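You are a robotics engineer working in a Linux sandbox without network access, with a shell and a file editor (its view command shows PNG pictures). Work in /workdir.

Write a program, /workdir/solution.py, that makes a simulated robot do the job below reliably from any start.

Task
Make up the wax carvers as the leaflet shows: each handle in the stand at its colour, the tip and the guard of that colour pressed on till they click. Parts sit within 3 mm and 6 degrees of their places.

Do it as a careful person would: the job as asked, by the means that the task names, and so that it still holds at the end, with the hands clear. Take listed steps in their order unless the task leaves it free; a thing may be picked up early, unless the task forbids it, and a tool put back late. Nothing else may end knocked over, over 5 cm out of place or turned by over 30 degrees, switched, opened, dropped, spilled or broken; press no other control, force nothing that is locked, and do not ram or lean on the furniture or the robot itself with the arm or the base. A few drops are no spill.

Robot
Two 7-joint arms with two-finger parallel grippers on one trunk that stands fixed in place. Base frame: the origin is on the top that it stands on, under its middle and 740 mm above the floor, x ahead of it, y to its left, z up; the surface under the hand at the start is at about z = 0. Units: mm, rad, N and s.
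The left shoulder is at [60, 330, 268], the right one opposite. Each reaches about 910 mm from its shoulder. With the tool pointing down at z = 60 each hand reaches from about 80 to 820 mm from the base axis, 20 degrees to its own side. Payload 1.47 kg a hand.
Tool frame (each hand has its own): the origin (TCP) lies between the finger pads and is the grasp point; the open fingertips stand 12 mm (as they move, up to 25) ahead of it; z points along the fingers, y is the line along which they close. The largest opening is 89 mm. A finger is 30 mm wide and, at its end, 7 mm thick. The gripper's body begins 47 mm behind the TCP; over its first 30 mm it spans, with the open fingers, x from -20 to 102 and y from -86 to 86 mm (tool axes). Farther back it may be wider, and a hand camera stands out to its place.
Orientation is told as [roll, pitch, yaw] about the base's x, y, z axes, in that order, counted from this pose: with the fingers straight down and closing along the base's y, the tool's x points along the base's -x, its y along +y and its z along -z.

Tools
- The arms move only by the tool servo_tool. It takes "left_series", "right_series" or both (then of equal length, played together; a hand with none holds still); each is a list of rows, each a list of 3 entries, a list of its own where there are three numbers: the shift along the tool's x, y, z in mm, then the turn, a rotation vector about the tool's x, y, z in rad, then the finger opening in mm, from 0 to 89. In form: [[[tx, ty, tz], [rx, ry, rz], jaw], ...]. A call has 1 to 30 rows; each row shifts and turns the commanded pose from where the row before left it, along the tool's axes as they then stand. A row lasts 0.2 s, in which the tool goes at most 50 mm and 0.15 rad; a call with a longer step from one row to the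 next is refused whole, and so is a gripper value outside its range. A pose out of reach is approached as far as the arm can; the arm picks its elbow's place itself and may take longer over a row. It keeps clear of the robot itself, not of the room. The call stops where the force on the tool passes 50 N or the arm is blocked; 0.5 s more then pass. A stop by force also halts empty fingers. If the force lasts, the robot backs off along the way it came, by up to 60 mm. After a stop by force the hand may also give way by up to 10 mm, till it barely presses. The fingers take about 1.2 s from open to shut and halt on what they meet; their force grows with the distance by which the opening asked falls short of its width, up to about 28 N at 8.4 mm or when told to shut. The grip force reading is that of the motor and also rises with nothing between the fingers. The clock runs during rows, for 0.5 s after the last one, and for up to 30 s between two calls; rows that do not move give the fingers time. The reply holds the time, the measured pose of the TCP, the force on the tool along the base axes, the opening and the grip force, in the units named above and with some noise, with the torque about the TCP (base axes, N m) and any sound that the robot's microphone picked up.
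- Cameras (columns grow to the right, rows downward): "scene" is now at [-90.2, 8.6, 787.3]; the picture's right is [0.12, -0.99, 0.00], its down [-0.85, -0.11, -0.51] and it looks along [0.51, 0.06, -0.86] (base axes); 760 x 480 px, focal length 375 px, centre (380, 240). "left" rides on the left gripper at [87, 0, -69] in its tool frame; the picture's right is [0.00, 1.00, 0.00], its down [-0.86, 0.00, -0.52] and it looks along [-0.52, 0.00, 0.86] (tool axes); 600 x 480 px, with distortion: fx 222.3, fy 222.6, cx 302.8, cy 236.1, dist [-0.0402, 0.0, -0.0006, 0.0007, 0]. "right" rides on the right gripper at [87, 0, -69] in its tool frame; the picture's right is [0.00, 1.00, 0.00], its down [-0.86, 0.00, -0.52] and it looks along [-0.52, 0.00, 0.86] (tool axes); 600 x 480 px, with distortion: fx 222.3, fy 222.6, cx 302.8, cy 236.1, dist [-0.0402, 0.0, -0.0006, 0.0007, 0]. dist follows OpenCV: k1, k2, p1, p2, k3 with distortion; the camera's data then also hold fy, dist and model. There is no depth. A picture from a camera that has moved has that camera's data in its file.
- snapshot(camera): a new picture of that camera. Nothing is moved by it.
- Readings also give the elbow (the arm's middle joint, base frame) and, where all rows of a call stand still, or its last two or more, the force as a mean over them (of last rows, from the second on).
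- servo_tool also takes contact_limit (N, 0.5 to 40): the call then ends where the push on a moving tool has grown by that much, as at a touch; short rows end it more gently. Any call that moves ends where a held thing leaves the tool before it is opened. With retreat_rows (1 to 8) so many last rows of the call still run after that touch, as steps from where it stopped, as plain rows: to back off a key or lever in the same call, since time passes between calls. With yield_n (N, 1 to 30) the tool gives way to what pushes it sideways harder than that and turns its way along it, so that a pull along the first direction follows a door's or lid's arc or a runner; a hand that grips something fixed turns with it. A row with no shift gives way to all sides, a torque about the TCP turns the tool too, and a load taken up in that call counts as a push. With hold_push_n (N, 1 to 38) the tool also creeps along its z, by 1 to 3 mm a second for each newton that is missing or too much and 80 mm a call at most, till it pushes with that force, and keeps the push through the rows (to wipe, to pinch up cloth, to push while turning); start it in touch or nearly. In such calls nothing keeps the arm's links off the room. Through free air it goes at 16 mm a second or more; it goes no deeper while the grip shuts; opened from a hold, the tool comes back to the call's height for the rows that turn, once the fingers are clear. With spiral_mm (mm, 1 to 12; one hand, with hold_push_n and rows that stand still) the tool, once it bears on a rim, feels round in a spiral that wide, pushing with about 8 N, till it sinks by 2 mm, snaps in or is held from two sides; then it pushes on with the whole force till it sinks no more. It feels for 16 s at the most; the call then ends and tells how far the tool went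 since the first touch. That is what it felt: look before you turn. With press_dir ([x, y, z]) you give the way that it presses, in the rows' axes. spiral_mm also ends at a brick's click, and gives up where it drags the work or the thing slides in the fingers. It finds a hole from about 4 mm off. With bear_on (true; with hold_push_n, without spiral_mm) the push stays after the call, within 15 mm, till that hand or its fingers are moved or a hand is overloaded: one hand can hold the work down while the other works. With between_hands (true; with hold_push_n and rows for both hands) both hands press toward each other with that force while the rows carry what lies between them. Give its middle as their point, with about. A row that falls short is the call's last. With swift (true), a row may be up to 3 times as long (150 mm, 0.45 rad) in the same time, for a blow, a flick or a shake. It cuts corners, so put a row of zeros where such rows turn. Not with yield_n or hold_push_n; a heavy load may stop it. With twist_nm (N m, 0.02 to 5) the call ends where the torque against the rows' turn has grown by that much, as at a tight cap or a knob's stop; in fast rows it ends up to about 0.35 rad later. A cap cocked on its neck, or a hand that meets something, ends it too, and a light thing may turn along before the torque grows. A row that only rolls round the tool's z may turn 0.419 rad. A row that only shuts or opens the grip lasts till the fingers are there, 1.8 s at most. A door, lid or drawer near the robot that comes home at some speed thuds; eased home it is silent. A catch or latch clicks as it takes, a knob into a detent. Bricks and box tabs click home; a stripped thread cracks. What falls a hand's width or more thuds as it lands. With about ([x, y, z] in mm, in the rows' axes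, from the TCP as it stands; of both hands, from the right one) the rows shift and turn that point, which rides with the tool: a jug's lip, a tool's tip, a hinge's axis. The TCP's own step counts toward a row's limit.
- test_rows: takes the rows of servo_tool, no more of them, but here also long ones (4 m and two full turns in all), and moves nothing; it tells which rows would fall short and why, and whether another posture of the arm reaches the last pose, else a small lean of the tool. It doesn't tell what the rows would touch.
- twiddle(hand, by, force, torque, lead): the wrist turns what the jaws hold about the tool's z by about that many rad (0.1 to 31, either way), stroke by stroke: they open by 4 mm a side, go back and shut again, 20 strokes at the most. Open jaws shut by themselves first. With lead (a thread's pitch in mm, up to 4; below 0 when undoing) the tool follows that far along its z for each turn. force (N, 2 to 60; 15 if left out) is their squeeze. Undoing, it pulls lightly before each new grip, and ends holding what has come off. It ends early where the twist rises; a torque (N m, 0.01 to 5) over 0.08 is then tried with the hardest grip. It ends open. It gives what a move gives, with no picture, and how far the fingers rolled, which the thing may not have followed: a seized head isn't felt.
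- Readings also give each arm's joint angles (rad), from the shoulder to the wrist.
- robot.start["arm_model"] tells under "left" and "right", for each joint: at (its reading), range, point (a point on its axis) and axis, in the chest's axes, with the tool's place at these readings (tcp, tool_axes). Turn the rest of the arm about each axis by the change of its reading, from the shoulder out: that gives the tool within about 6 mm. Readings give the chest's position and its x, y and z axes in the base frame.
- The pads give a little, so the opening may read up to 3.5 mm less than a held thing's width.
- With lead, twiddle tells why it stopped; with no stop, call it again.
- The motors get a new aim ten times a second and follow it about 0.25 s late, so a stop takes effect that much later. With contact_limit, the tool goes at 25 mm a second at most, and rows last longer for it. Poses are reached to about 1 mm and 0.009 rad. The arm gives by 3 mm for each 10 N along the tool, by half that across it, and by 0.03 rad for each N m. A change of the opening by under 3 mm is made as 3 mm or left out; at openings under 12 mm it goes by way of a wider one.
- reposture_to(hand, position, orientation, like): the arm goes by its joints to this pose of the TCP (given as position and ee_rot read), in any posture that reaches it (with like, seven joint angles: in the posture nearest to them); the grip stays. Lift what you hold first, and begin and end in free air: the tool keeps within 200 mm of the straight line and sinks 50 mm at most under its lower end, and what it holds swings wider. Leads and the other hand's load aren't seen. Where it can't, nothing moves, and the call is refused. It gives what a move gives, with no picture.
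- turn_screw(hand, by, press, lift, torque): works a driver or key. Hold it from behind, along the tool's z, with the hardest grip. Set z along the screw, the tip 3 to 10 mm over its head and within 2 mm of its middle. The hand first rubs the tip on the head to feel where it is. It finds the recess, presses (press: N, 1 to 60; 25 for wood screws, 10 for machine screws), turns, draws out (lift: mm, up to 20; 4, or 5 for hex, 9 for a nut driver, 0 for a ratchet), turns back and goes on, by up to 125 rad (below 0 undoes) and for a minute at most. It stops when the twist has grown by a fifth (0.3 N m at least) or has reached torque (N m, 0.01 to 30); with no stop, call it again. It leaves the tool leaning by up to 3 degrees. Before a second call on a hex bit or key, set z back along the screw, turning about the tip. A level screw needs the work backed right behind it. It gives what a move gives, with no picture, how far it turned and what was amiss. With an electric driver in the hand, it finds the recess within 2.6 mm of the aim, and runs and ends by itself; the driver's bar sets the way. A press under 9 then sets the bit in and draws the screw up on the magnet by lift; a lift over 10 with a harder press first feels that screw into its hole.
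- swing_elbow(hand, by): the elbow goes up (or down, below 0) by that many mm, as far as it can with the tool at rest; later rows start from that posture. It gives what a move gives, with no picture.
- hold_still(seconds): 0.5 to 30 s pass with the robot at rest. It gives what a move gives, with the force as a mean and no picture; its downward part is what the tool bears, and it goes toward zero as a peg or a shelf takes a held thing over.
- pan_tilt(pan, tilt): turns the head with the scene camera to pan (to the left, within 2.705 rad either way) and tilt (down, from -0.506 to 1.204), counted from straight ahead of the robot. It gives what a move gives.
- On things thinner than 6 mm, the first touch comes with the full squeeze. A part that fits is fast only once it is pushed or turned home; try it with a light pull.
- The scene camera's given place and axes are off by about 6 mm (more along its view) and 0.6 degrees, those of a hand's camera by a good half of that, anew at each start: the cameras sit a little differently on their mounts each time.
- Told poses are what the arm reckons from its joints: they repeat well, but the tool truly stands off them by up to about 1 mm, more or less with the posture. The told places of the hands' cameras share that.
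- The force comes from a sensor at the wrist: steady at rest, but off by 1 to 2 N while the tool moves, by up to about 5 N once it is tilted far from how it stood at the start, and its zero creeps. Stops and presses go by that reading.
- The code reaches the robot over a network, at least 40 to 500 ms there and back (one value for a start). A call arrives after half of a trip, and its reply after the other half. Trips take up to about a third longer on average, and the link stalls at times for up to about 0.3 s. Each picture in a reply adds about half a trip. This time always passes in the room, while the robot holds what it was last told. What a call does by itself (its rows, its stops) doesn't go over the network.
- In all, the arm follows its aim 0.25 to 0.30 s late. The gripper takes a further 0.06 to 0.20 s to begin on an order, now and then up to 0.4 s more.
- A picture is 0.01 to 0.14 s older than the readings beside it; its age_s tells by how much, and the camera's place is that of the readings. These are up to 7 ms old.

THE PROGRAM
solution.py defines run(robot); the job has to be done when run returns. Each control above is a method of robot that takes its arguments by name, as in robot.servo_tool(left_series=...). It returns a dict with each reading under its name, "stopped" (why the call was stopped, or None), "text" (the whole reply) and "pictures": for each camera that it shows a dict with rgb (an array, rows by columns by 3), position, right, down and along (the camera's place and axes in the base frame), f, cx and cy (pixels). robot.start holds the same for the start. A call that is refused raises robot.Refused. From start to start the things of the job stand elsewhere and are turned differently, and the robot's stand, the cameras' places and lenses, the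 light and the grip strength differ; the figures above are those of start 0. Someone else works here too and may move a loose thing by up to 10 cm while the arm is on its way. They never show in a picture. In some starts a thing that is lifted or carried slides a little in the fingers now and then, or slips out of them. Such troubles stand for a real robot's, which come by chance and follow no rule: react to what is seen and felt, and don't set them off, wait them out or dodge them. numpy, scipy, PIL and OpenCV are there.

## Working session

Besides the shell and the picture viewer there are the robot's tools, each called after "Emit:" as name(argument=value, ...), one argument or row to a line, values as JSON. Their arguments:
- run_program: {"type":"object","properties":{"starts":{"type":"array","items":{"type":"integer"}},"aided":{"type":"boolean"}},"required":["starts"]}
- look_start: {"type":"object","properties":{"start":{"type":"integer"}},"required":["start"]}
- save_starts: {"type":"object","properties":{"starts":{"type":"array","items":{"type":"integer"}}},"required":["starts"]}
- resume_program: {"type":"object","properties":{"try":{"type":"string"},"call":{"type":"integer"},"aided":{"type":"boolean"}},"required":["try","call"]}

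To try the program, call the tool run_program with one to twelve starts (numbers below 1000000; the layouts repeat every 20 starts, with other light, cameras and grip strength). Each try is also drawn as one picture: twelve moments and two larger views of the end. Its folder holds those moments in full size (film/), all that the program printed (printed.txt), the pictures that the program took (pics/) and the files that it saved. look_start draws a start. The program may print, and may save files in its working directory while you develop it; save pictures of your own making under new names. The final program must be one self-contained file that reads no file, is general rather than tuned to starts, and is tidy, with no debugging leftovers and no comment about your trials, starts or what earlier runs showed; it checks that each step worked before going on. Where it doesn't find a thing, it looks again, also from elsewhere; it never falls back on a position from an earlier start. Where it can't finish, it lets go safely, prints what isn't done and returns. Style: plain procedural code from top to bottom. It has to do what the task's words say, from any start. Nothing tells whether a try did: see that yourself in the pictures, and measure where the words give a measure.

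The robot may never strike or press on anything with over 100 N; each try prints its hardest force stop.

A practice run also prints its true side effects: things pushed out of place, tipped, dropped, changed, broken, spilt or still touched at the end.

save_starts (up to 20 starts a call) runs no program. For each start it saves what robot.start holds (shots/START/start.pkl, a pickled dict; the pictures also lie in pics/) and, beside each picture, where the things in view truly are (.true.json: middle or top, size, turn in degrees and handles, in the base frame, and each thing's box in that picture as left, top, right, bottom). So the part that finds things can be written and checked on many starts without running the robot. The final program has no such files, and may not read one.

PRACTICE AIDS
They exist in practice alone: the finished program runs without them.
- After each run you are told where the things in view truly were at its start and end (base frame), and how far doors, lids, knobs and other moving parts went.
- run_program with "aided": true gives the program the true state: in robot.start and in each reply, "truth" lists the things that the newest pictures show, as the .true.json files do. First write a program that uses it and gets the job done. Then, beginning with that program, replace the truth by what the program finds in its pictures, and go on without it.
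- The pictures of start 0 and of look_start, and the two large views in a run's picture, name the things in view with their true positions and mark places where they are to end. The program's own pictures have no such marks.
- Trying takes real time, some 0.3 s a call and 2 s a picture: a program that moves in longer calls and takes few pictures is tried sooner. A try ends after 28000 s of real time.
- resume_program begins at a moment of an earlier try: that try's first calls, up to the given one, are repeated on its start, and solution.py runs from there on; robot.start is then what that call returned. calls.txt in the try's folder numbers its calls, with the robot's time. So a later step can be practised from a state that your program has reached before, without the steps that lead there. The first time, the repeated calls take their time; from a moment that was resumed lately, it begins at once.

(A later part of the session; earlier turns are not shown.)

```bash
cd /workdir && cat src/30_move.py src/40_see.py
```

```text
# ---------------------------------------------------------------- planning and making moves

PARKED = np.array([-0.1, -0.55, 0, 1.75, 0, 1.9, 0])


def command(name, **arguments):
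    """Calls the robot; keeps its readings and whether it heard a click."""
    reply = getattr(link["robot"], name)(**arguments)
    if "left_position" in reply:
        link["reply"] = reply
    link["clicked"] |= any("snap" in line or "click" in line for line in reply["text"].splitlines() if line.startswith("heard"))
    return reply


def measured_pose(hand):
    reply = link["reply"]
    return np.array(reply[hand + "_position"], float), Rotation.from_euler("xyz", reply[hand + "_ee_rot"]).as_matrix() @ TOOL_DOWN


def posture(hand):
    return np.array(link["reply"][hand + "_joint angles"], float)


def pose_of(hand, angles):
    turns, shifts = link_frames(hand, np.array([angles]))
    return turns[0, 7] @ arms[hand]["tcp"] + shifts[0, 7], turns[0, 7] @ arms[hand]["tool"]


def thing_gap(balls, but=None):
    """Least gap between balls (..., n, 4) and the room with everything in it, but for one part."""
    return np.minimum(gap_to_solids(balls, solids()), gap_to_balls(balls, np.vstack([NO_BALLS, *map(part_balls, resting_parts(but))])))


def bulk(hand, angles, jaw=None):
    """The balls of an arm in a posture, without its fingers and load unless an opening is given. The robot keeps well off its feet."""
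    links, gripper = arm_balls(hand, np.array([angles]), jaw or 0)
    return np.vstack([links[0] + np.outer(arms[hand]["owner"] <= 1, [0, 0, 0, 16]), gripper[0, :len(PALM) if jaw is None else None]])


def body_gap(hand, postures, jaw, other=None):
    """Least gap of an arm to the room and to the rest of the robot; the hand's gap to the things is left out."""
    links, gripper = arm_balls(hand, postures, jaw)
    owner = arms[hand]["owner"]
    rest = other if other is not None else bulk(OTHER[hand], posture(OTHER[hand]), arms[OTHER[hand]]["jaw"])
    swinging = np.concatenate([links[:, owner >= 2], gripper], 1)
    outer = np.concatenate([links[:, owner >= 5], gripper], 1)
    return np.minimum.reduce([thing_gap(links[:, owner >= 2]), gap_to_balls(swinging, CAMERA_POST),
                              gap_to_balls(swinging, rest), gap_to_balls(outer, links[:, owner <= 2]) - 16])


def was_refused(hand, postures):
    """Which postures are much like one to which the robot would not go."""
    return np.any([np.abs(postures - refused).max(-1) < 0.2 for refused in arms[hand]["refused"]] + [np.zeros(len(postures), bool)], axis=0)


def plan_posture(hand, poses, jaw=None, other=None, least=8.0):
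    """A posture at the first pose from which straight moves lead clear through all the others; else None."""
    jaw = arms[hand]["jaw"] if jaw is None else jaw
    options = postures_for(hand, *poses[-1])
    if len(options) == 0:
        return None
    options = options[::1 + len(options) // 50]
    gaps = body_gap(hand, options, jaw, other)
    cost = (np.maximum(45 - gaps, 0) / 15) ** 2 + 0.5 * (options[:, [2, 4]] ** 2).sum(1) + 0.1 * np.abs(options - posture(hand)).sum(1)
    cost += 20 * np.maximum(options[:, 3] - 2.98, 0) + 2 * np.maximum(0.35 - np.abs(options[:, 5]), 0)
    for index in [i for i in np.argsort(cost) if gaps[i] > least][:12:2]:
        passed = options[index][None]
        for pose in poses[::-1]:
            onward = follow(hand, passed[-1], *pose)
            if onward is None:
                break
            passed = np.vstack([passed, onward])
        else:
            if body_gap(hand, passed, jaw, other).min() > least and within_range(hand, passed[-1:])[0] and not was_refused(hand, passed[-1:])[0]:
                return passed[-1]
    return None


def sweep_is_clear(hand, a, b):
    """Whether the way by the joints from a to b leaves room enough; near its ends, no more is asked for than there is."""
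    span = np.abs(b - a).max()
    share = np.linspace(0, 1, int(span / 0.07) + 3)
    postures, jaw = a + share[:, None] * (b - a), arms[hand]["jaw"]
    gaps = np.minimum(body_gap(hand, postures, jaw), thing_gap(arm_balls(hand, postures, jaw)[1]))
    asked = np.minimum(np.minimum(gaps[0] + 12 * span * share, gaps[-1] + 12 * span * (1 - share)) - 2, 20)
    return gaps[-1] > 3 and (gaps >= asked).all()


def waypoints(hand, start, goal):
    """Clear postures that might lead from one posture to another, the likeliest first."""
    raised = [follow(hand, end, pose_of(hand, end)[0] + rise * Z, pose_of(hand, end)[1]) for rise in (50, 120) for end in (start, goal)]
    vias = [passed[-1] for passed in raised if passed is not None] + arms[hand]["trail"][-6:]
    vias += [np.array([swing, lean, 0, bend, 0, np.pi - lean - bend, (start[6] + goal[6]) / 2])
             for swing in ((start[0] + goal[0]) / 2, start[0], goal[0], 0.0) for lean, bend in ((-0.5, 2.0), (-0.7, 2.3), (-0.2, 1.6), (-0.7, 1.6))]
    vias += list(start + DICE.uniform(0, 1, (30, 7)) * (goal - start) + DICE.normal(0, 0.25, (30, 7)))
    vias.sort(key=lambda via: np.linalg.norm(via - start) + np.linalg.norm(via - goal))
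    vias += [end + DICE.normal(0, spread, 7) for spread in np.linspace(0.1, 0.5, 90) for end in (start, goal)]
    vias, jaw = np.array(vias), arms[hand]["jaw"]
    vias = vias[within_range(hand, vias, 0.2) & (vias[:, 1] > min(-0.8, start[1], goal[1])) & (vias[:, 5] < 2.4) & ~was_refused(hand, vias)]
    return vias[np.minimum(body_gap(hand, vias, jaw), thing_gap(arm_balls(hand, vias, jaw)[1])) > 22]


def route(hand, goal, detour):
    """Postures to pass on the way to the goal posture, or None. Ways are grown from both ends until they meet."""
    start = posture(hand)
    if not detour and sweep_is_clear(hand, start, goal):
        return [goal]
    trees = [[start]], [[goal]]
    for via in waypoints(hand, start, goal) if sweep_is_clear(hand, goal, goal) else ():
        joined = []
        for tree in trees:
            nearest = tree[:1] + sorted(tree[1:], key=lambda way: 0.3 * len(way) + np.abs(way[-1] - via).max())[:2]
            joined.append(next((way + [via] for way in nearest if sweep_is_clear(hand, way[-1], via)), None))
            if joined[-1]:
                tree.append(joined[-1])
        if all(joined):
            return joined[0][1:] + joined[1][-2::-1]
    return None


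def legs(hand, a, b):
    """Postures that cut the way by the joints from a to b into legs on which the tool keeps near a straight line, as the robot asks."""
    (start, _), (middle, _), (end, _) = (pose_of(hand, angles) for angles in (a, (a + b) / 2, b))
    if np.abs(b - a).max() < 2.2 and np.linalg.norm(middle - (start + end) / 2) < 100 and middle[2] > min(start[2], end[2]) - 20:
        return [b]
    return legs(hand, a, (a + b) / 2) + legs(hand, (a + b) / 2, b)


def reposture(hand, angles):
    """Moves an arm by its joints. Returns whether it took the posture asked for."""
    position, axes = pose_of(hand, angles)
    try:
        reply = command("reposture_to", hand=hand, position=position.tolist(), like=angles.tolist(),
                        orientation=Rotation.from_matrix(axes @ TOOL_DOWN).as_euler("xyz").tolist())
    except link["robot"].Refused:
        arms[hand]["refused"] = arms[hand]["refused"][-5:] + [angles]
        return False
    arms[hand]["trail"].append(angles)
    arms[hand].update(parked=False, aim=measured_pose(hand) if reply["stopped"] else (position, axes))
    if reply["stopped"]:
        raise RuntimeError(f"the {hand} arm was {reply['stopped']}")
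    return np.abs(posture(hand) - angles).max() < 0.5


def go_to_posture(hand, goal):
    """Returns whether the arm found a clear way there. Where the robot doesn't go as asked, a new way is planned."""
    for detour in (False, True, True) if goal is not None else ():
        way = route(hand, goal, detour)
        if way is None:
            break
        if all(reposture(hand, angles) for a, b in zip([posture(hand)] + way, way) for angles in legs(hand, a, b)):
            return True
        if np.linalg.norm(measured_pose(hand)[0] - pose_of(hand, goal)[0]) < 5 and np.abs(posture(hand) - goal)[3:].max() < 0.5:
            return True
    return False


def travel(hand, poses):
    """Goes to the first pose, in a posture from which straight moves lead on through the others. Returns whether it could."""
    for _ in range(2):
        goal = plan_posture(hand, poses)
        if go_to_posture(hand, goal):
            return True
        if goal is None or not was_refused(hand, goal[None])[0]:
            break
    return False


def park(hand):
    """Raises an arm on its own side, out of the other's way and the head camera's view; the other goes first if it bars the way."""
    for each in (hand, OTHER[hand], hand):
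        if not arms[hand].get("parked") and not arms[each].get("parked"):
            arms[each]["parked"] = go_to_posture(each, PARKED)
    if not arms[hand]["parked"]:
        raise RuntimeError(f"the {hand} arm has no clear way up")


def outward(hand, place):
    """The heading from an arm's foot to a place."""
    return np.arctan2(*(place - arms[hand]["points"][0])[1::-1])


def hand_balls(hand, pose, jaw=None):
    return placed(np.vstack([PALM, finger_balls(arms[hand]["jaw"] if jaw is None else jaw), arms[hand]["load"]]), *pose)


def rows_between(start, goal, jaw, step):
    (position, axes), (target, target_axes) = start, goal
    rotvec = axes.T @ turn_between(axes, target_axes)
    count = int(np.ceil(max(np.linalg.norm(target - position) / step, np.linalg.norm(rotvec) / 0.12, 1)))
    return [[((axes @ turn(rotvec * i / count)).T @ (target - position) / count).tolist(), (rotvec / count).tolist(), float(jaw)]
            for i in range(count)]


def glide(hand, position, axes=None, step=30.0, **options):
    """Moves the tool in a straight line. Returns why it stopped short, or None; a stop is a failure unless it was asked for."""
    arm = arms[hand]
    goal = (np.asarray(position, float), arm["aim"][1] if axes is None else axes)
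    rows = rows_between(arm["aim"], goal, arm["jaw"], step)
    arm["parked"] = False
    for first in range(0, len(rows), 30):
        reply = command("servo_tool", **{hand + "_series": rows[first:first + 30]}, **options)
        if reply["stopped"]:
            arm["aim"] = measured_pose(hand)
            if not options:
                raise RuntimeError(f"the {hand} hand was {reply['stopped']}")
            return reply["stopped"]
    arm["aim"] = goal
    return None


def set_jaw(hand, jaw):
    arms[hand]["jaw"] = float(jaw)
    return command("servo_tool", **{hand + "_series": [[[0, 0, 0], [0, 0, 0], float(jaw)]]})[hand + "_width"]



# ---------------------------------------------------------------- pictures

TABLE_TINT = np.array([-0.15, 0.0, -0.34])   # log of the table's colour against its green
CAMERA_AT, CAMERA_AIM = np.array([87.0, 0.0, -69.0]), np.array([-0.37, 0.0, 0.93])   # in the tool's axes; the aim clears the fingers
# Hue in linear light (degrees), how far from it still counts, and the least saturation. Light off the wood warms yellow to amber.
LOOKS = {"red": (1, 6.5, 0.3), "brown": (13, 6, 0.33), "wood": (26.5, 7, 0.33), "yellow": (37, 5.5, 0.66), "amber": (31, 6, 0.79),
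         "brass": (34, 9, 0.66), "table": (100, 42, 0.13), "blue": (222, 22, 0.27), "purple": (290, 42, 0.25)}


def develop(camera, picture):
    """A picture with its colours balanced on the table and its camera's place corrected."""
    rgb = cv2.GaussianBlur(picture["rgb"].astype(np.float32), (0, 0), 0.6) + 1
    tint = np.log(rgb[::4, ::4] / rgb[::4, ::4, 1:2]).reshape(-1, 3)
    table = (tint[:, 0] < 0) & (tint[:, 2] < -0.15) & (tint.sum(1) < -0.3) & (rgb[::4, ::4, 1].ravel() > 50)
    if table.mean() > 0.1:
        world["casts"].setdefault(camera, []).append(TABLE_TINT - np.median(tint[table], axis=0))
    rgb *= np.exp(np.median(world["casts"].get(camera, [np.zeros(3)]), axis=0))
    view = {"camera": camera, "rgb": rgb, "shares": {}, "lens": np.array(picture.get("dist", np.zeros(5)), float),
            "hue": cv2.cvtColor((rgb / 255) ** 2.2 * 255, cv2.COLOR_RGB2HSV)[..., 0], "saturation": 1 - rgb.min(2) / rgb.max(2),
            "matrix": np.array([[picture["f"], 0, picture["cx"]], [0, picture.get("fy", picture["f"]), picture["cy"]], [0, 0, 1]]),
            "told": (np.array(picture["position"], float),
                     Rotation.from_matrix(np.column_stack([picture[k] for k in ("right", "down", "along")])).as_matrix())}
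    return remounted(view, world["mounts"].get(camera, np.zeros(6)))


def remounted(view, mount):
    """The view with its camera shifted and turned on its mount (in the camera's own axes)."""
    position, axes = view["told"]
    return dict(view, position=position + axes @ mount[:3], axes=axes @ turn(mount[3:]))


def snap(camera):
    return develop(camera, command("snapshot", camera=camera)["pictures"][camera])


def look_at(hand, place, distance, swing=0.0, lean=0.0):
    """A hand's picture of a place, or None. At no swing the camera is on the far side; with lean it looks more steeply down."""
    for further, change in [(further, change) for change in (0, 0.4, -0.4, 0.9, -0.9, 1.5, -1.5) for further in (0, 50, 110)]:
        for slant in (lean, 0.0, -0.35):
            axes = frame(heading(outward(hand, place) + swing + change), -Z) @ turn(slant * Y)
            pose = (place - axes @ ((distance + further) * CAMERA_AIM + CAMERA_AT), axes)
            if thing_gap(hand_balls(hand, pose)) > 22 and travel(hand, [pose]):
                return snap(hand)
    return None


def share(view, look):
    """For each pixel, from 0 to 1, how well it has that look."""
    if look not in view["shares"]:
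        hue, spread, least = LOOKS[look]
        off = ((view["hue"] - hue + 180) % 360 - 180) / spread
        match = np.clip(2.5 - 2 * np.abs(off), 0, 1) * np.clip((view["saturation"] - least) / 0.12 + 0.5, 0, 1) * np.clip(view["rgb"].max(2) / 10 - 1.2, 0, 1)
        view["shares"][look] = np.maximum(match, share(view, "amber")) if look == "yellow" else match
    return view["shares"][look]


def project(view, points):
    """Pixels of points; those behind the camera or far beside it land outside the picture."""
    local = (np.asarray(points, float) - view["position"]) @ view["axes"]
    depth = np.maximum(local[..., 2], np.hypot(local[..., 0], local[..., 1]) / 2.4 + 1e-6)
    x, y = local[..., 0] / depth, local[..., 1] / depth
    k1, k2, p1, p2, k3 = view["lens"]
    r2 = x * x + y * y
    gain = 1 + r2 * (k1 + r2 * (k2 + r2 * k3))
    bent = np.stack([x * gain + 2 * p1 * x * y + p2 * (r2 + 2 * x * x), y * gain + p1 * (r2 + 2 * y * y) + 2 * p2 * x * y], -1)
    return bent * np.diag(view["matrix"])[:2] + view["matrix"][:2, 2]


def in_picture(view, points, margin=3):
    pixels = project(view, points)
    return ((pixels > margin) & (pixels < np.array(view["rgb"].shape[1::-1]) - margin)).all(-1)


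def sight_lines(view, pixels):
    flat = cv2.undistortPoints(np.ascontiguousarray(pixels, float).reshape(-1, 1, 2), view["matrix"], view["lens"])[:, 0]
    return unit(np.column_stack([flat, np.ones(len(flat))]) @ view["axes"].T)


def on_level(view, pixels, z):
    """Where the sight lines through pixels meet a level plane."""
    lines = sight_lines(view, pixels)
    return view["position"] + lines * (z - view["position"][2]) / np.minimum(lines[:, 2:], -1e-3)


def sample(view, image, points):
    """An image of the view's size, read where it shows a table of points (rows, columns, 3)."""
    return cv2.remap(image, project(view, points).astype(np.float32), None, cv2.INTER_LINEAR)


def level_grid(middle, reach, z, cell):
    """Points on a level plane round a middle; rows go along x and columns along y."""
    x, y = (middle[i] + cell * np.arange(-int(side / cell), int(side / cell) + 1) for i, side in enumerate(np.broadcast_to(reach, 2)))
    return np.stack(np.broadcast_arrays(x[:, None], y[None], float(z)), -1)


def best_match(evidence, grid, angles, reach, pattern, favour=0.0):
    """Slides and turns a pattern(along, aside) of weights over a level map; returns the best score, place and angle."""
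    offsets = level_grid((0, 0), reach, 0, grid[1, 0, 0] - grid[0, 0, 0])
    best = (-np.inf, None, None)
    for angle in angles:
        weights = pattern(offsets @ heading(angle), offsets @ heading(angle + np.pi / 2))
        weights = weights / np.where(weights > 0, weights[weights > 0].sum(), -weights[weights < 0].sum())
        scores = cv2.filter2D(evidence.astype(np.float32), -1, weights.astype(np.float32), borderType=cv2.BORDER_CONSTANT) + favour
        if scores.max() > best[0]:
            best = (scores.max(), grid[np.unravel_index(scores.argmax(), scores.shape)], angle)
    return best


def slab_pattern(length, width, rim):
    def pattern(along, aside):
        outside = np.maximum(np.abs(along) - length / 2, np.abs(aside) - width / 2)
        return np.clip(-outside, -1, 1) * (outside < rim)
    return pattern
```

```bash
cd /workdir && cat src/50_room.py src/60_find.py
```

```text
# ---------------------------------------------------------------- the room and the stand

def find_room(view):
    """Finds the stand, roughly, and the room round it in a picture of the head camera. Returns whether it did."""
    grid = level_grid((300, 0), (280, 450), STAND_TOP, 3)
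    wood = sample(view, share(view, "wood") - share(view, "table"), grid)
    score, middle, angle = best_match(wood, grid, np.radians(np.arange(50, 131, 4)), 150, slab_pattern(250, 72, 12))
    world["stand"] = {"middle": middle, "angle": angle}
    world["solids"]["stand"] = block(middle, angle, 290, 90, STAND_TOP)
    return score > 0.9 and find_walls(view)


def find_walls(view):
    """Finds the walls at the table's edges and the leaflet that stands behind the stand. Returns whether it saw the table."""
    grid = level_grid((380, 0), (520, 1000), 0, 4)
    table = sample(view, share(view, "table"), grid)
    labels, _ = ndimage.label(ndimage.binary_opening(table > 0.5, iterations=2))
    top = grid[np.isin(labels, np.flatnonzero(np.bincount(labels.ravel()) > 1500)[1:])]
    if len(top) == 0:
        return False
    back, left = np.percentile(top[:, :2], 99.8, axis=0)
    world["solids"].update({"back wall": np.array([[-1, 0, 0, 10 - back]]), "left wall": np.array([[0, -1, 0, 10 - left]])})

    def foot_pattern(along, aside):
        near = (np.abs(along) < LEAFLET_WIDTH / 2 + 40) & (np.abs(aside) < 24)
        return near * np.where((np.abs(along) < LEAFLET_WIDTH / 2) & (aside < 0), 1.0, -1.0)
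    middle = world["stand"]["middle"]
    behind = (grid[..., 0] > middle[0] + 60) & (grid[..., 0] < back - 80) & (np.abs(grid[..., 1] - middle[1]) < 300)
    score, foot, angle = best_match(-table, grid, np.radians(np.arange(66, 115, 2)), 260, foot_pattern, behind - 1.0)
    if score > 0.4:
        row, away = heading(angle), heading(angle - np.pi / 2)
        face = Z * np.sin(LEAFLET_LEAN) - away * np.cos(LEAFLET_LEAN)
        world["solids"]["leaflet"] = np.array([[*face, face @ foot + 6], [*row, row @ foot + LEAFLET_WIDTH / 2 + 8],
                                               [*-row, LEAFLET_WIDTH / 2 + 8 - row @ foot], [*Z, LEAFLET_HEIGHT], [*away, away @ foot + 200]])
    return True


def stand_holes(middle, angle):
    return np.array([middle[0], middle[1], STAND_TOP]) + np.outer(np.arange(-2, 3) * HOLE_PITCH, heading(angle))


def spots(view, grid, span):
    """How much the colour on a level grid differs from that all round."""
    rgb = np.clip(sample(view, view["rgb"], grid), 0, 254).astype(np.uint8)
    return np.abs(np.log((rgb + 8.0) / (cv2.medianBlur(rgb, span) + 8.0))).sum(2)


def hole_pixels(view):
    """The pixels of the middles of the stand's five holes, or None."""
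    def pattern(along, aside):
        beside = np.abs(along) - np.clip(np.round(np.abs(along) / HOLE_PITCH), 0, 2) * HOLE_PITCH
        edge = np.minimum(np.hypot(beside, aside), np.hypot(beside, aside - DOT_OFFSET)) - 6.5
        return np.clip(-edge, -1, 1) * (edge < 4)
    stand = world["stand"]
    matches = []
    for level in STAND_TOP + np.array([0, -7, 7, -14, 14]):
        grid = level_grid(stand["middle"], (90, 170), level, 1.5)
        near = np.linalg.norm(grid - stand["middle"], axis=-1) < 50
        matches.append(best_match(np.minimum(spots(view, grid, 19), 1), grid, stand["angle"] + np.radians(np.arange(-4.5, 4.6, 1.5)),
                                  (40, 110), pattern, near - 1.0))
    score, middle, angle = max(matches, key=lambda match: match[0])
    holes = stand_holes(middle, angle) + (middle[2] - STAND_TOP) * Z
    if score < 0.25 or not in_picture(view, holes, 14).all():
        return None
    for hole in holes:
        for _ in range(3):
            patch = level_grid(hole, 11, hole[2], 0.25)
            rgb, radius = sample(view, view["rgb"], patch), np.linalg.norm(patch - hole, axis=-1)
            differs = np.linalg.norm(rgb - np.median(rgb[(radius > 9) & (radius < 11)], axis=0), axis=-1)
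            labels, count = ndimage.label((differs > 0.5 * np.percentile(differs[radius < 6], 80)) & (radius < 9.5))
            if count:
                hole[:] = patch[ndimage.binary_fill_holes(labels == 1 + np.argmax(np.bincount(labels.ravel())[1:]))].mean(0)
    return project(view, holes)


def fit_mount(views, stand_known=False):
    """Works out how a camera sits on its mount, and where it sees the stand, from its views of the holes. None if they disagree."""
    seen = [(view, pixels) for view, pixels in ((view, hole_pixels(view)) for view in views) if pixels is not None]
    stand = world["stand"]
    rough = np.r_[stand["middle"][:2], stand["angle"]]

    def misses(guess):
        holes = stand_holes(guess[:2], guess[2])
        return np.r_[np.ravel([project(remounted(view, guess[3:]), holes) - pixels for view, pixels in seen]),
                     guess[3:] * 0.3 / [4, 4, 8, 0.008, 0.008, 0.008], (guess[:3] - rough) * [1, 1, 100] * (10 if stand_known else 0.001)]
    if len(seen) < (1 if stand_known else 3):
        return None
    fit = least_squares(misses, np.r_[rough, np.zeros(6)], loss="soft_l1", f_scale=0.4, x_scale=[1, 1, 0.01, 1, 1, 1, 0.005, 0.005, 0.005])
    return fit.x if np.percentile(np.abs(fit.fun[:-9]), 75) < 0.8 else None


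def calibrate(hand):
    """Looks at the stand from several sides to learn the hand camera's true place and the stand's. Returns the views."""
    views = []
    for distance, swing in ((200, 0), (180, 1.3), (180, -1.3), (330, 0), (230, 0.7), (230, -0.7), (260, 1.8), (260, -1.8)):
        view = look_at(hand, world["stand"]["middle"], distance, swing)
        views += [view] if view else []
        fit = fit_mount(views) if len(views) >= 4 else None
        if fit is not None:
            world["mounts"][hand], arms[hand]["holes"] = fit[3:], stand_holes(fit[:2], fit[2])
            world["stand"].update(middle=arms[hand]["holes"][2], angle=fit[2])
            world["solids"]["stand"] = block(fit[:2], fit[2], 254, 64, STAND_TOP)
            return [remounted(view, fit[3:]) for view in views]
    raise RuntimeError(f"the {hand} camera doesn't find the stand's holes")


def read_dots(views):
    """Which hole goes with which colour, from the dots in front of the holes."""
    stand = world["stand"]
    dots = stand_holes(stand["middle"], stand["angle"]) + DOT_OFFSET * heading(stand["angle"] + np.pi / 2)
    patches = np.array([level_grid(dot, 2.5, STAND_TOP, 1.25).reshape(-1, 3) for dot in dots])
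    hues = np.hstack([cv2.cvtColor((sample(view, view["rgb"], patches) / 255) ** 2.2, cv2.COLOR_RGB2HSV)[..., 0] for view in views])
    off = np.array([np.median(np.abs((hues - LOOKS[colour][0] + 180) % 360 - 180), axis=1) / LOOKS[colour][1] for colour in COLOURS])
    order = linear_sum_assignment(off)[1]
    if off[np.arange(5), order].max() > 2:
        raise RuntimeError("the stand's colour dots can't be read")
    world["hole"] = dict(zip(COLOURS, order))


# ---------------------------------------------------------------- finding the parts

LEAST_MATCH = 0.33   # a fit that shows less of its outline than this is not believed


def edge_match(view, look, points, normals, depth, band, joint=False, trust=0.0):
    """How clearly the view shows the edge of something of that look at each point, from 0 to 1.

    Normals point out of it. At a joint, what lies beyond the edge may have the same look.
    Trust is the share that an edge of any colour gets, for shade and the light off the stand change colours.
    """
    width = np.maximum(band, np.linalg.norm(points - view["position"], axis=-1, keepdims=True) / view["matrix"][0, 0])
    inner, core, outer = (project(view, points + normals * step).astype(np.float32) for step in (-np.minimum(width, depth), -depth, width))
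    colours = [cv2.remap(view["rgb"], pixels, None, cv2.INTER_LINEAR) for pixels in (inner, outer)]
    step = np.abs(colours[0] - colours[1]).sum(-1) / ((colours[0] + colours[1]).sum(-1) + 40)
    match = step / (step + 0.1) * (colours[1][..., 0] > 0)
    if look == "steel":
        return match
    own = [cv2.remap(share(view, look), pixels, None, cv2.INTER_LINEAR) for pixels in (inner, core, outer)]
    return match * (trust + (1 - trust) * np.maximum(np.maximum(own[0], own[1]) - np.where(joint, 0, own[2]), 0))


def board_match(view, board, feet, axes, band):
    """For each guessed pose of a board, how much of its outline the view shows."""
    length, width, top = BOARDS[board["kind"]]
    feet, axes = feet[:, None], axes[:, None]
    long, short = np.linspace(-0.46, 0.46, 14) * length, np.linspace(-0.35, 0.35, 5) * width
    along = np.r_[long, long, np.repeat([-length / 2, length / 2], 5)][:, None]
    aside = np.r_[np.repeat([-width / 2, width / 2], 14), short, short][:, None]
    normals = np.fix(along * 2 / length) * axes + np.fix(aside * 2 / width) * np.cross(Z, axes)
    points = feet + along * axes + aside * np.cross(Z, axes)
    points[..., 2] = top * (((points - view["position"]) * normals).sum(-1) > 0)
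    return edge_match(view, "wood", points, normals, 5.0, band).mean(1)


def outline_match(view, part, feet, axes, band):
    """For each guessed pose of a part, how much of its coloured outline the view shows, from 0 to 1."""
    if part["kind"] in BOARDS:
        return board_match(view, part, feet, axes, band)
    shape, matches = SHAPES[part["kind"]], []
    feet, axes = feet[:, None], axes[:, None]
    trust = part.get("trust", 0.3 * (part["kind"] == "handle") * (axes[..., 2] > 0.8))
    for index, (low, high, radius, look) in enumerate(shape):
        if look not in ("paint", "brass", "steel"):
            continue
        count = int(np.clip((high - low) / 4.5, 2, 9))
        arc = np.linspace(-0.7, 0.7, 5)
        along = np.r_[np.tile(np.linspace(low + 1.5, high - 1.5, count), 2), np.repeat([low, high], 5)][:, None]
        aside = np.r_[np.repeat([-1, 1], count), arc, arc][:, None]
        end = np.r_[np.zeros(2 * count), np.repeat([-1, 1], 5)][:, None]
        centres = feet + along * axes
        ray = unit(centres - view["position"])
        facing = (ray * axes).sum(-1, keepdims=True)
        side = unit(np.cross(axes, ray))
        onward, near = np.cross(ray, side), np.cross(axes, side)
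        at_window = (part["kind"] == "guard") & (end == (1 if index == 0 else -1))
        bulge = np.sqrt(1 - aside ** 2)
        points = centres + radius * (aside * side + bulge * near * np.where(at_window, 1, np.sign(end * facing)))
        normals = unit(aside * side * np.where(at_window, 0, np.where(end == 0, 1, np.abs(facing))) + end * bulge * onward)
        rounded = (end != 0) & ~at_window & (look == "paint")
        points = points - normals * rounded * bulge * ROUNDING[part["kind"]] * (np.abs(facing) + np.sqrt(1 - facing ** 2) - 1)
        depth = np.where(end == 0, 0.7 * radius, min(0.7 * radius, (high - low) / 2))
        at_ferrule = (part["kind"] == "handle") & (end[:, 0] == (1 if index == 0 else -1))
        match = edge_match(view, part["colour"] if look == "paint" else look, points, normals, depth, band, at_ferrule, trust)
        matches.append(match[:, np.r_[:2 * count, 2 * count + 1:2 * count + (4 if index == 0 else 1)]] if look == "steel" else match)
    return np.hstack(matches).mean(1)


def sharpness(view, place):
    """Pixels per mm at a place; nothing where the view doesn't show it."""
    return in_picture(view, place, 8) * view["matrix"][0, 0] / np.linalg.norm(place - view["position"], axis=-1)


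def sharpest(views, place, count=5):
    return sorted(views, key=lambda view: -sharpness(view, place))[:count]


def match_of(thing, views):
    """How well the views bear a thing's pose out; of many views, the two worst may have it hidden."""
    matches = [outline_match(view, thing, thing["foot"][None], thing["axis"][None], 1.5)[0] for view in views]
    return np.sort(matches)[-max(2, len(views) - 2):].mean()


def refine(thing, views, shifts, tilts, pivot=None, tries=160):
    """The thing moved to where it best fits the views. Shifts and tilts are the ways it may be off, each by about that much."""
    pivot = middle_of(thing) if pivot is None else pivot
    ways = np.array([[*shift, 0, 0, 0] for shift in shifts] + [[0, 0, 0, *tilt] for tilt in tilts])
    weights = np.array([sharpness(view, middle_of(thing)) for view in views]) + 1e-6
    mean, spread, band = np.zeros(len(ways)), np.eye(len(ways)), np.linalg.norm(shifts, axis=1).max() * 0.7

    def posed(amounts):
        turns = turn(amounts @ ways[:, 3:])
        return pivot + amounts @ ways[:, :3] + turns @ (thing["foot"] - pivot), turns @ thing["axis"]
    for _ in range(10):
        amounts = DICE.multivariate_normal(mean, spread, tries)
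        scores = weights @ [outline_match(view, thing, *posed(amounts), band) for view in views] / weights.sum()
        best = amounts[np.argsort(0.003 * (amounts ** 2).sum(1) - scores)[:tries // 8]]
        spread = 0.3 * spread + 0.7 * (best - mean).T @ (best - mean) / len(best)
        mean, band = best.mean(0), band * 0.72
    feet, axes = posed(mean[None])
    fit = dict(thing, foot=feet[0], axis=axes[0])
    return dict(fit, match=match_of(fit, views))


def fixtures():
    return [faces for name, faces in world["solids"].items() if name in ("stand", "leaflet", "back wall", "left wall")]


def find_boards(views, kinds, middle, reach):
    """Looks for the loose wooden boards within reach of a place; the clearest is taken first."""
    grid = level_grid(middle, reach, 12, 3)
    weights = [sharpness(view, grid) for view in views]
    evidence = sum(weight * sample(view, share(view, "wood") - share(view, "table"), grid) for view, weight in zip(views, weights)) / (sum(weights) + 0.1)
    kinds = list(kinds)
    while kinds:
        taken = fixtures() + [board_solids(board)[0] for kind, board in world["boards"].items() if kind not in kinds]
        free = np.where(gap_to_solids(specks(grid * [1, 1, 0]), taken) > 6, evidence, -0.5)
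        fits = []
        for kind in kinds:
            _, place, angle = best_match(free, grid, np.radians(np.arange(0, 180, 4)), 120, slab_pattern(*BOARDS[kind][:2], 12))
            fits.append(refine({"kind": kind, "foot": place * [1, 1, 0], "axis": heading(angle)}, sharpest(views, place, 6), [5 * X, 5 * Y], [0.04 * Z]))
        best = max(fits, key=lambda fit: fit["match"])
        if best["match"] < 0.15:
            break
        world["boards"][best["kind"]] = best
        kinds.remove(best["kind"])


def block_places(board):
    """Where the feet of the five tips stand in the tip block."""
    return board["foot"] + np.outer(np.arange(-80, 81, 40), board["axis"]) + 9 * Z


def tell_boards_apart(views):
    """The tip block and the guard board differ in height alone, so the one that shows more collars is taken as the block."""
    def collars(kind):
        places = block_places(world["boards"][kind])[None] + 18 * Z
        return sum(sample(view, share(view, colour), places).sum() for view in sharpest(views, places[0, 2]) for colour in COLOURS)
    pair = ("tip block", "guard board")
    if all(kind in world["boards"] for kind in pair) and collars(pair[1]) > collars(pair[0]):
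        for kind, board in zip(pair, [world["boards"][kind] for kind in pair[::-1]]):
            world["boards"][kind] = refine(dict(board, kind=kind), sharpest(views, board["foot"], 6), [3 * X, 3 * Y], [0.02 * Z])


def colour_spots(views, colours, middle, reach):
    """For each colour, the places near the table at which several views agree on it, the clearest first."""
    grid = np.array([level_grid(middle, reach, z, 3) for z in (7, 18, 28, STAND_TOP + 7)])
    total, votes, voters = 0.3, dict.fromkeys(colours, 0), dict.fromkeys(colours, 0)
    for view in views:
        pixels, weight = project(view, grid).astype(np.float32), sharpness(view, grid) ** 2
        total = total + weight
        for colour in colours:
            seen = np.array([cv2.remap(share(view, colour), level, None, cv2.INTER_LINEAR) for level in pixels])
            votes[colour], voters[colour] = votes[colour] + weight * seen, voters[colour] + (seen > 0.3)
    free, found = gap_to_solids(specks(grid), fixtures()) > 2, {}
    for colour in colours:
        clear = ndimage.uniform_filter(votes[colour] / total * (voters[colour] >= 2) * free, (1, 2, 2))
        peaks = (clear == ndimage.maximum_filter(clear, (7, 5, 5))) & (clear > 0.08)
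        found[colour] = grid[peaks][np.argsort(-clear[peaks])]
    return found


def settle(part, views):
    """Fits a part anew as lying level or standing upright, if that is nearly how it is, and beds it on what is under it."""
    lean = 0.5 if part["kind"] == "tip" else 0.11
    if abs(part["axis"][2]) < lean:
        axis, tilts = unit(part["axis"] * [1, 1, 0]), [0.06 * Z]
    elif part["axis"][2] > np.cos(2 * lean):
        axis, tilts = Z, []
    else:
        return part
    fit = refine(dict(part, foot=middle_of(part) - np.mean(painted_length(part)[:2]) * axis, axis=axis), views, 2 * np.eye(3), tilts, tries=96)
    beds = np.array([0, 12, 20, STAND_TOP]) + (painted_length(part)[2] if tilts else 0)
    beds = {"handle": np.r_[beds, 23], "tip": beds if tilts else np.array([9]), "guard": beds}[part["kind"]]
    off = beds[np.argmin(np.abs(beds - fit["foot"][2]))] - fit["foot"][2]
    return dict(fit, foot=fit["foot"] + off * (abs(off) < 2.5 or not tilts and abs(off) < 5) * Z)


def refit(part, views):
    """Fits a resting part anew to close views. A lying one that fits poorly is also tried level, and a guard end for end."""
    def fitted(axis):
        guess = dict(part, foot=middle_of(part) - np.mean(painted_length(part)[:2]) * axis, axis=axis)
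        return settle(refine(guess, views, 2.5 * np.eye(3), 0.05 * across(axis)), views)
    fits = [fitted(part["axis"])]
    if fits[0]["match"] < 0.5 and abs(part["axis"][2]) < 0.8:
        level = unit(part["axis"] * [1, 1, 0])
        fits += [fitted(axis) for axis in ([level, -level, -part["axis"]] if part["kind"] == "guard" else [level])]
    fit = max(fits, key=lambda fit: fit["match"] + 0.02 * (fit["axis"][2] == 0))
    return right_way_round(fit, views) if part["kind"] == "tip" else fit


def is_borne(part):
    """Whether a loose part rests on something, neither sunk into it nor afloat. A tip stands only in its block."""
    upright = part["axis"][2] > 0.8
    sunk = gap_to_solids(specks(middle_of(part)), solids()) < (-4 if upright else 1.5)
    afloat = thing_gap(part_balls(part), world["parts"][part["kind"], part["colour"]]) > 5
    return not (sunk or afloat or upright and part["kind"] == "tip")


def search_block(part, views):
    """The best fit of a tip as standing in the tip block."""
    taken = [other["foot"] for other in resting_parts(part) if other["kind"] == "tip"]
    fits = [refine(dict(part, foot=foot, axis=Z), sharpest(views, foot), [2 * X, 2 * Y], [], tries=48)
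            for foot in block_places(world["boards"]["tip block"]) if all(np.linalg.norm(foot - other) > 10 for other in taken)]
    return max(fits, key=lambda fit: fit["match"], default={"match": 0})


def search(part, views, places):
    """The best fit of a loose part at one of these spots of its colour, or None."""
    if part["kind"] == "tip" and "tip block" in world["boards"]:
        fit = search_block(part, views)
        if fit["match"] > LEAST_MATCH:
            return fit
    others = np.vstack([NO_BALLS] + [part_balls(other) for other in resting_parts(part) if other["colour"] == part["colour"]])
    low, high, _ = painted_length(part)
    axes = np.array([heading(angle) for angle in np.arange(0, 2 * np.pi, np.pi / 16)] + [Z])
    steps = np.linspace(low + 4, high - 4, int((high - low) / 5))
    axes, steps = np.repeat(axes, len(steps), 0), np.tile(steps, len(axes))[:, None]
    guesses = []
    for place in places[gap_to_balls(specks(places), others) > 4][:12]:
        near, feet = sharpest(views, place), place - steps * axes
        scores = np.sort([outline_match(view, part, feet, axes, 4) for view in near], axis=0)[-3:].mean(0) * (feet[:, 2] > -4)
        for chosen in (axes[:, 2] > 0.5, axes[:, 2] < 0.5, axes @ axes[scores.argmax()] < -0.5):
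            best = np.argmax(scores * chosen)
            guesses.append((scores[best] * chosen[best], near, dict(part, foot=feet[best], axis=axes[best])))
    fits = [settle(refine(guess, near, 4 * np.eye(3), 0.12 * across(guess["axis"]), tries=96), near)
            for _, near, guess in sorted(guesses, key=lambda guess: -guess[0])[:6]]
    fits = [fit for fit in fits if fit["match"] > LEAST_MATCH and gap_to_balls(specks(middle_of(fit)), others) > 1 and is_borne(fit)]
    fit = max(fits, key=lambda fit: fit["match"], default=None)
    return fit and right_way_round(fit, views)


def right_way_round(part, views):
    """A lying part, turned end for end if the views show it the other way round."""
    middle = middle_of(part)
    if part["axis"][2] > 0.8 or part["kind"] == "guard" or part["kind"] == "handle" and part["colour"] != "yellow":
        return part
    if part["kind"] == "tip":
        lead, pivot = stem_side(part, sharpest(views, middle, 4)), middle
    else:
        fellows = [other["axis"] @ part["axis"] for other in resting_parts() if other["kind"] == "handle" and other["colour"] != "yellow"
                   and abs(other["axis"] @ part["axis"]) > 0.98 and abs(other["foot"][2] - part["foot"][2]) < 3 < part["foot"][2] - 15]
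        lead, pivot = sum(fellows) or gleam_side(part, sharpest(views, middle, 4)), part["foot"] + 48.5 * part["axis"]
    return part if lead > 0 else dict(part, foot=2 * pivot - part["foot"], axis=-part["axis"])


def strip(view, part, alongs, asides):
    """The colours on a grid that lies along a part's axis and faces the camera."""
    side = unit(np.cross(part["axis"], middle_of(part) - view["position"]))
    return sample(view, view["rgb"], part["foot"] + np.asarray(alongs)[:, None, None] * part["axis"] + np.asarray(asides)[:, None] * side)


def stem_side(tip, views):
    """Above 0 if a tip's long stem is seen where its axis points, below 0 if on the other side of its collar."""
    def streak(view, alongs):
        light = np.log(strip(view, tip, alongs, np.arange(-6, 6.1, 0.5)) + 15)
        left, centre, right = light[:, :-12], light[:, 6:-6], light[:, 12:]
        return np.median(np.minimum(np.abs(centre - left), np.abs(centre - right)).sum(-1).max(1))
    beyond = np.arange(20, 31.0)
    return sum(streak(view, 18 + beyond) - streak(view, 18 - beyond) for view in views)


def gleam_side(handle, views):
    """Above 0 if the end that a yellow handle's axis points to is the ferrule, which has the paint's colour but not its evenness."""
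    marks = []
    for view in views:
        foot, low, high, top = (strip(view, handle, start + np.arange(0, 7, 2), np.linspace(-5.5, 5.5, 9)).mean(0) for start in (4, 16, 73, 87))
        marks.append(np.abs(top - high).sum() / (top + high + 1).sum() - np.abs(foot - low).sum() / (foot + low + 1).sum())
    return np.mean(marks)


def find_socket(view, top, axis):
    """Where the view shows the dark socket in a ferrule's end, within 5 mm of this place; else None."""
    steps, (first, second) = np.arange(-10, 10.1, 0.25), across(axis)
    grid = top + steps[:, None, None] * first + steps[:, None] * second
    light = sample(view, view["rgb"], grid)[..., :2].mean(-1)
    brass = sample(view, np.maximum(share(view, "brass"), share(view, "wood")), grid)
    soft, ring = ndimage.gaussian_filter(np.log(light + 8), 1.5), [np.round(15 * heading(angle)[:2]).astype(int) for angle in np.arange(12) * np.pi / 6]
    darker = np.sort([np.roll(soft, shift, (0, 1)) for shift in ring], axis=0)[1] - ndimage.gaussian_filter(soft, 2.5)
    darker *= (np.mean([np.roll(brass, shift, (0, 1)) for shift in ring], axis=0) > 0.4) * (np.linalg.norm(grid - top, axis=-1) < 5)
    if darker.max() < 0.17:
        return None
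    centre = grid[np.unravel_index(darker.argmax(), darker.shape)]
    for _ in range(3):
        radius = np.linalg.norm(grid - centre, axis=-1)
        rim, pit = np.percentile(light[np.abs(radius - 3.75) < 0.4], 25), light[radius < 1.5].min()
        weights = np.clip((rim - light) / max(rim - pit, 1) - 0.3, 0, 0.3) * (radius < 3.2) + 1e-9 * (radius < 1)
        centre = (weights[..., None] * grid).sum((0, 1)) / weights.sum()
    return centre
```

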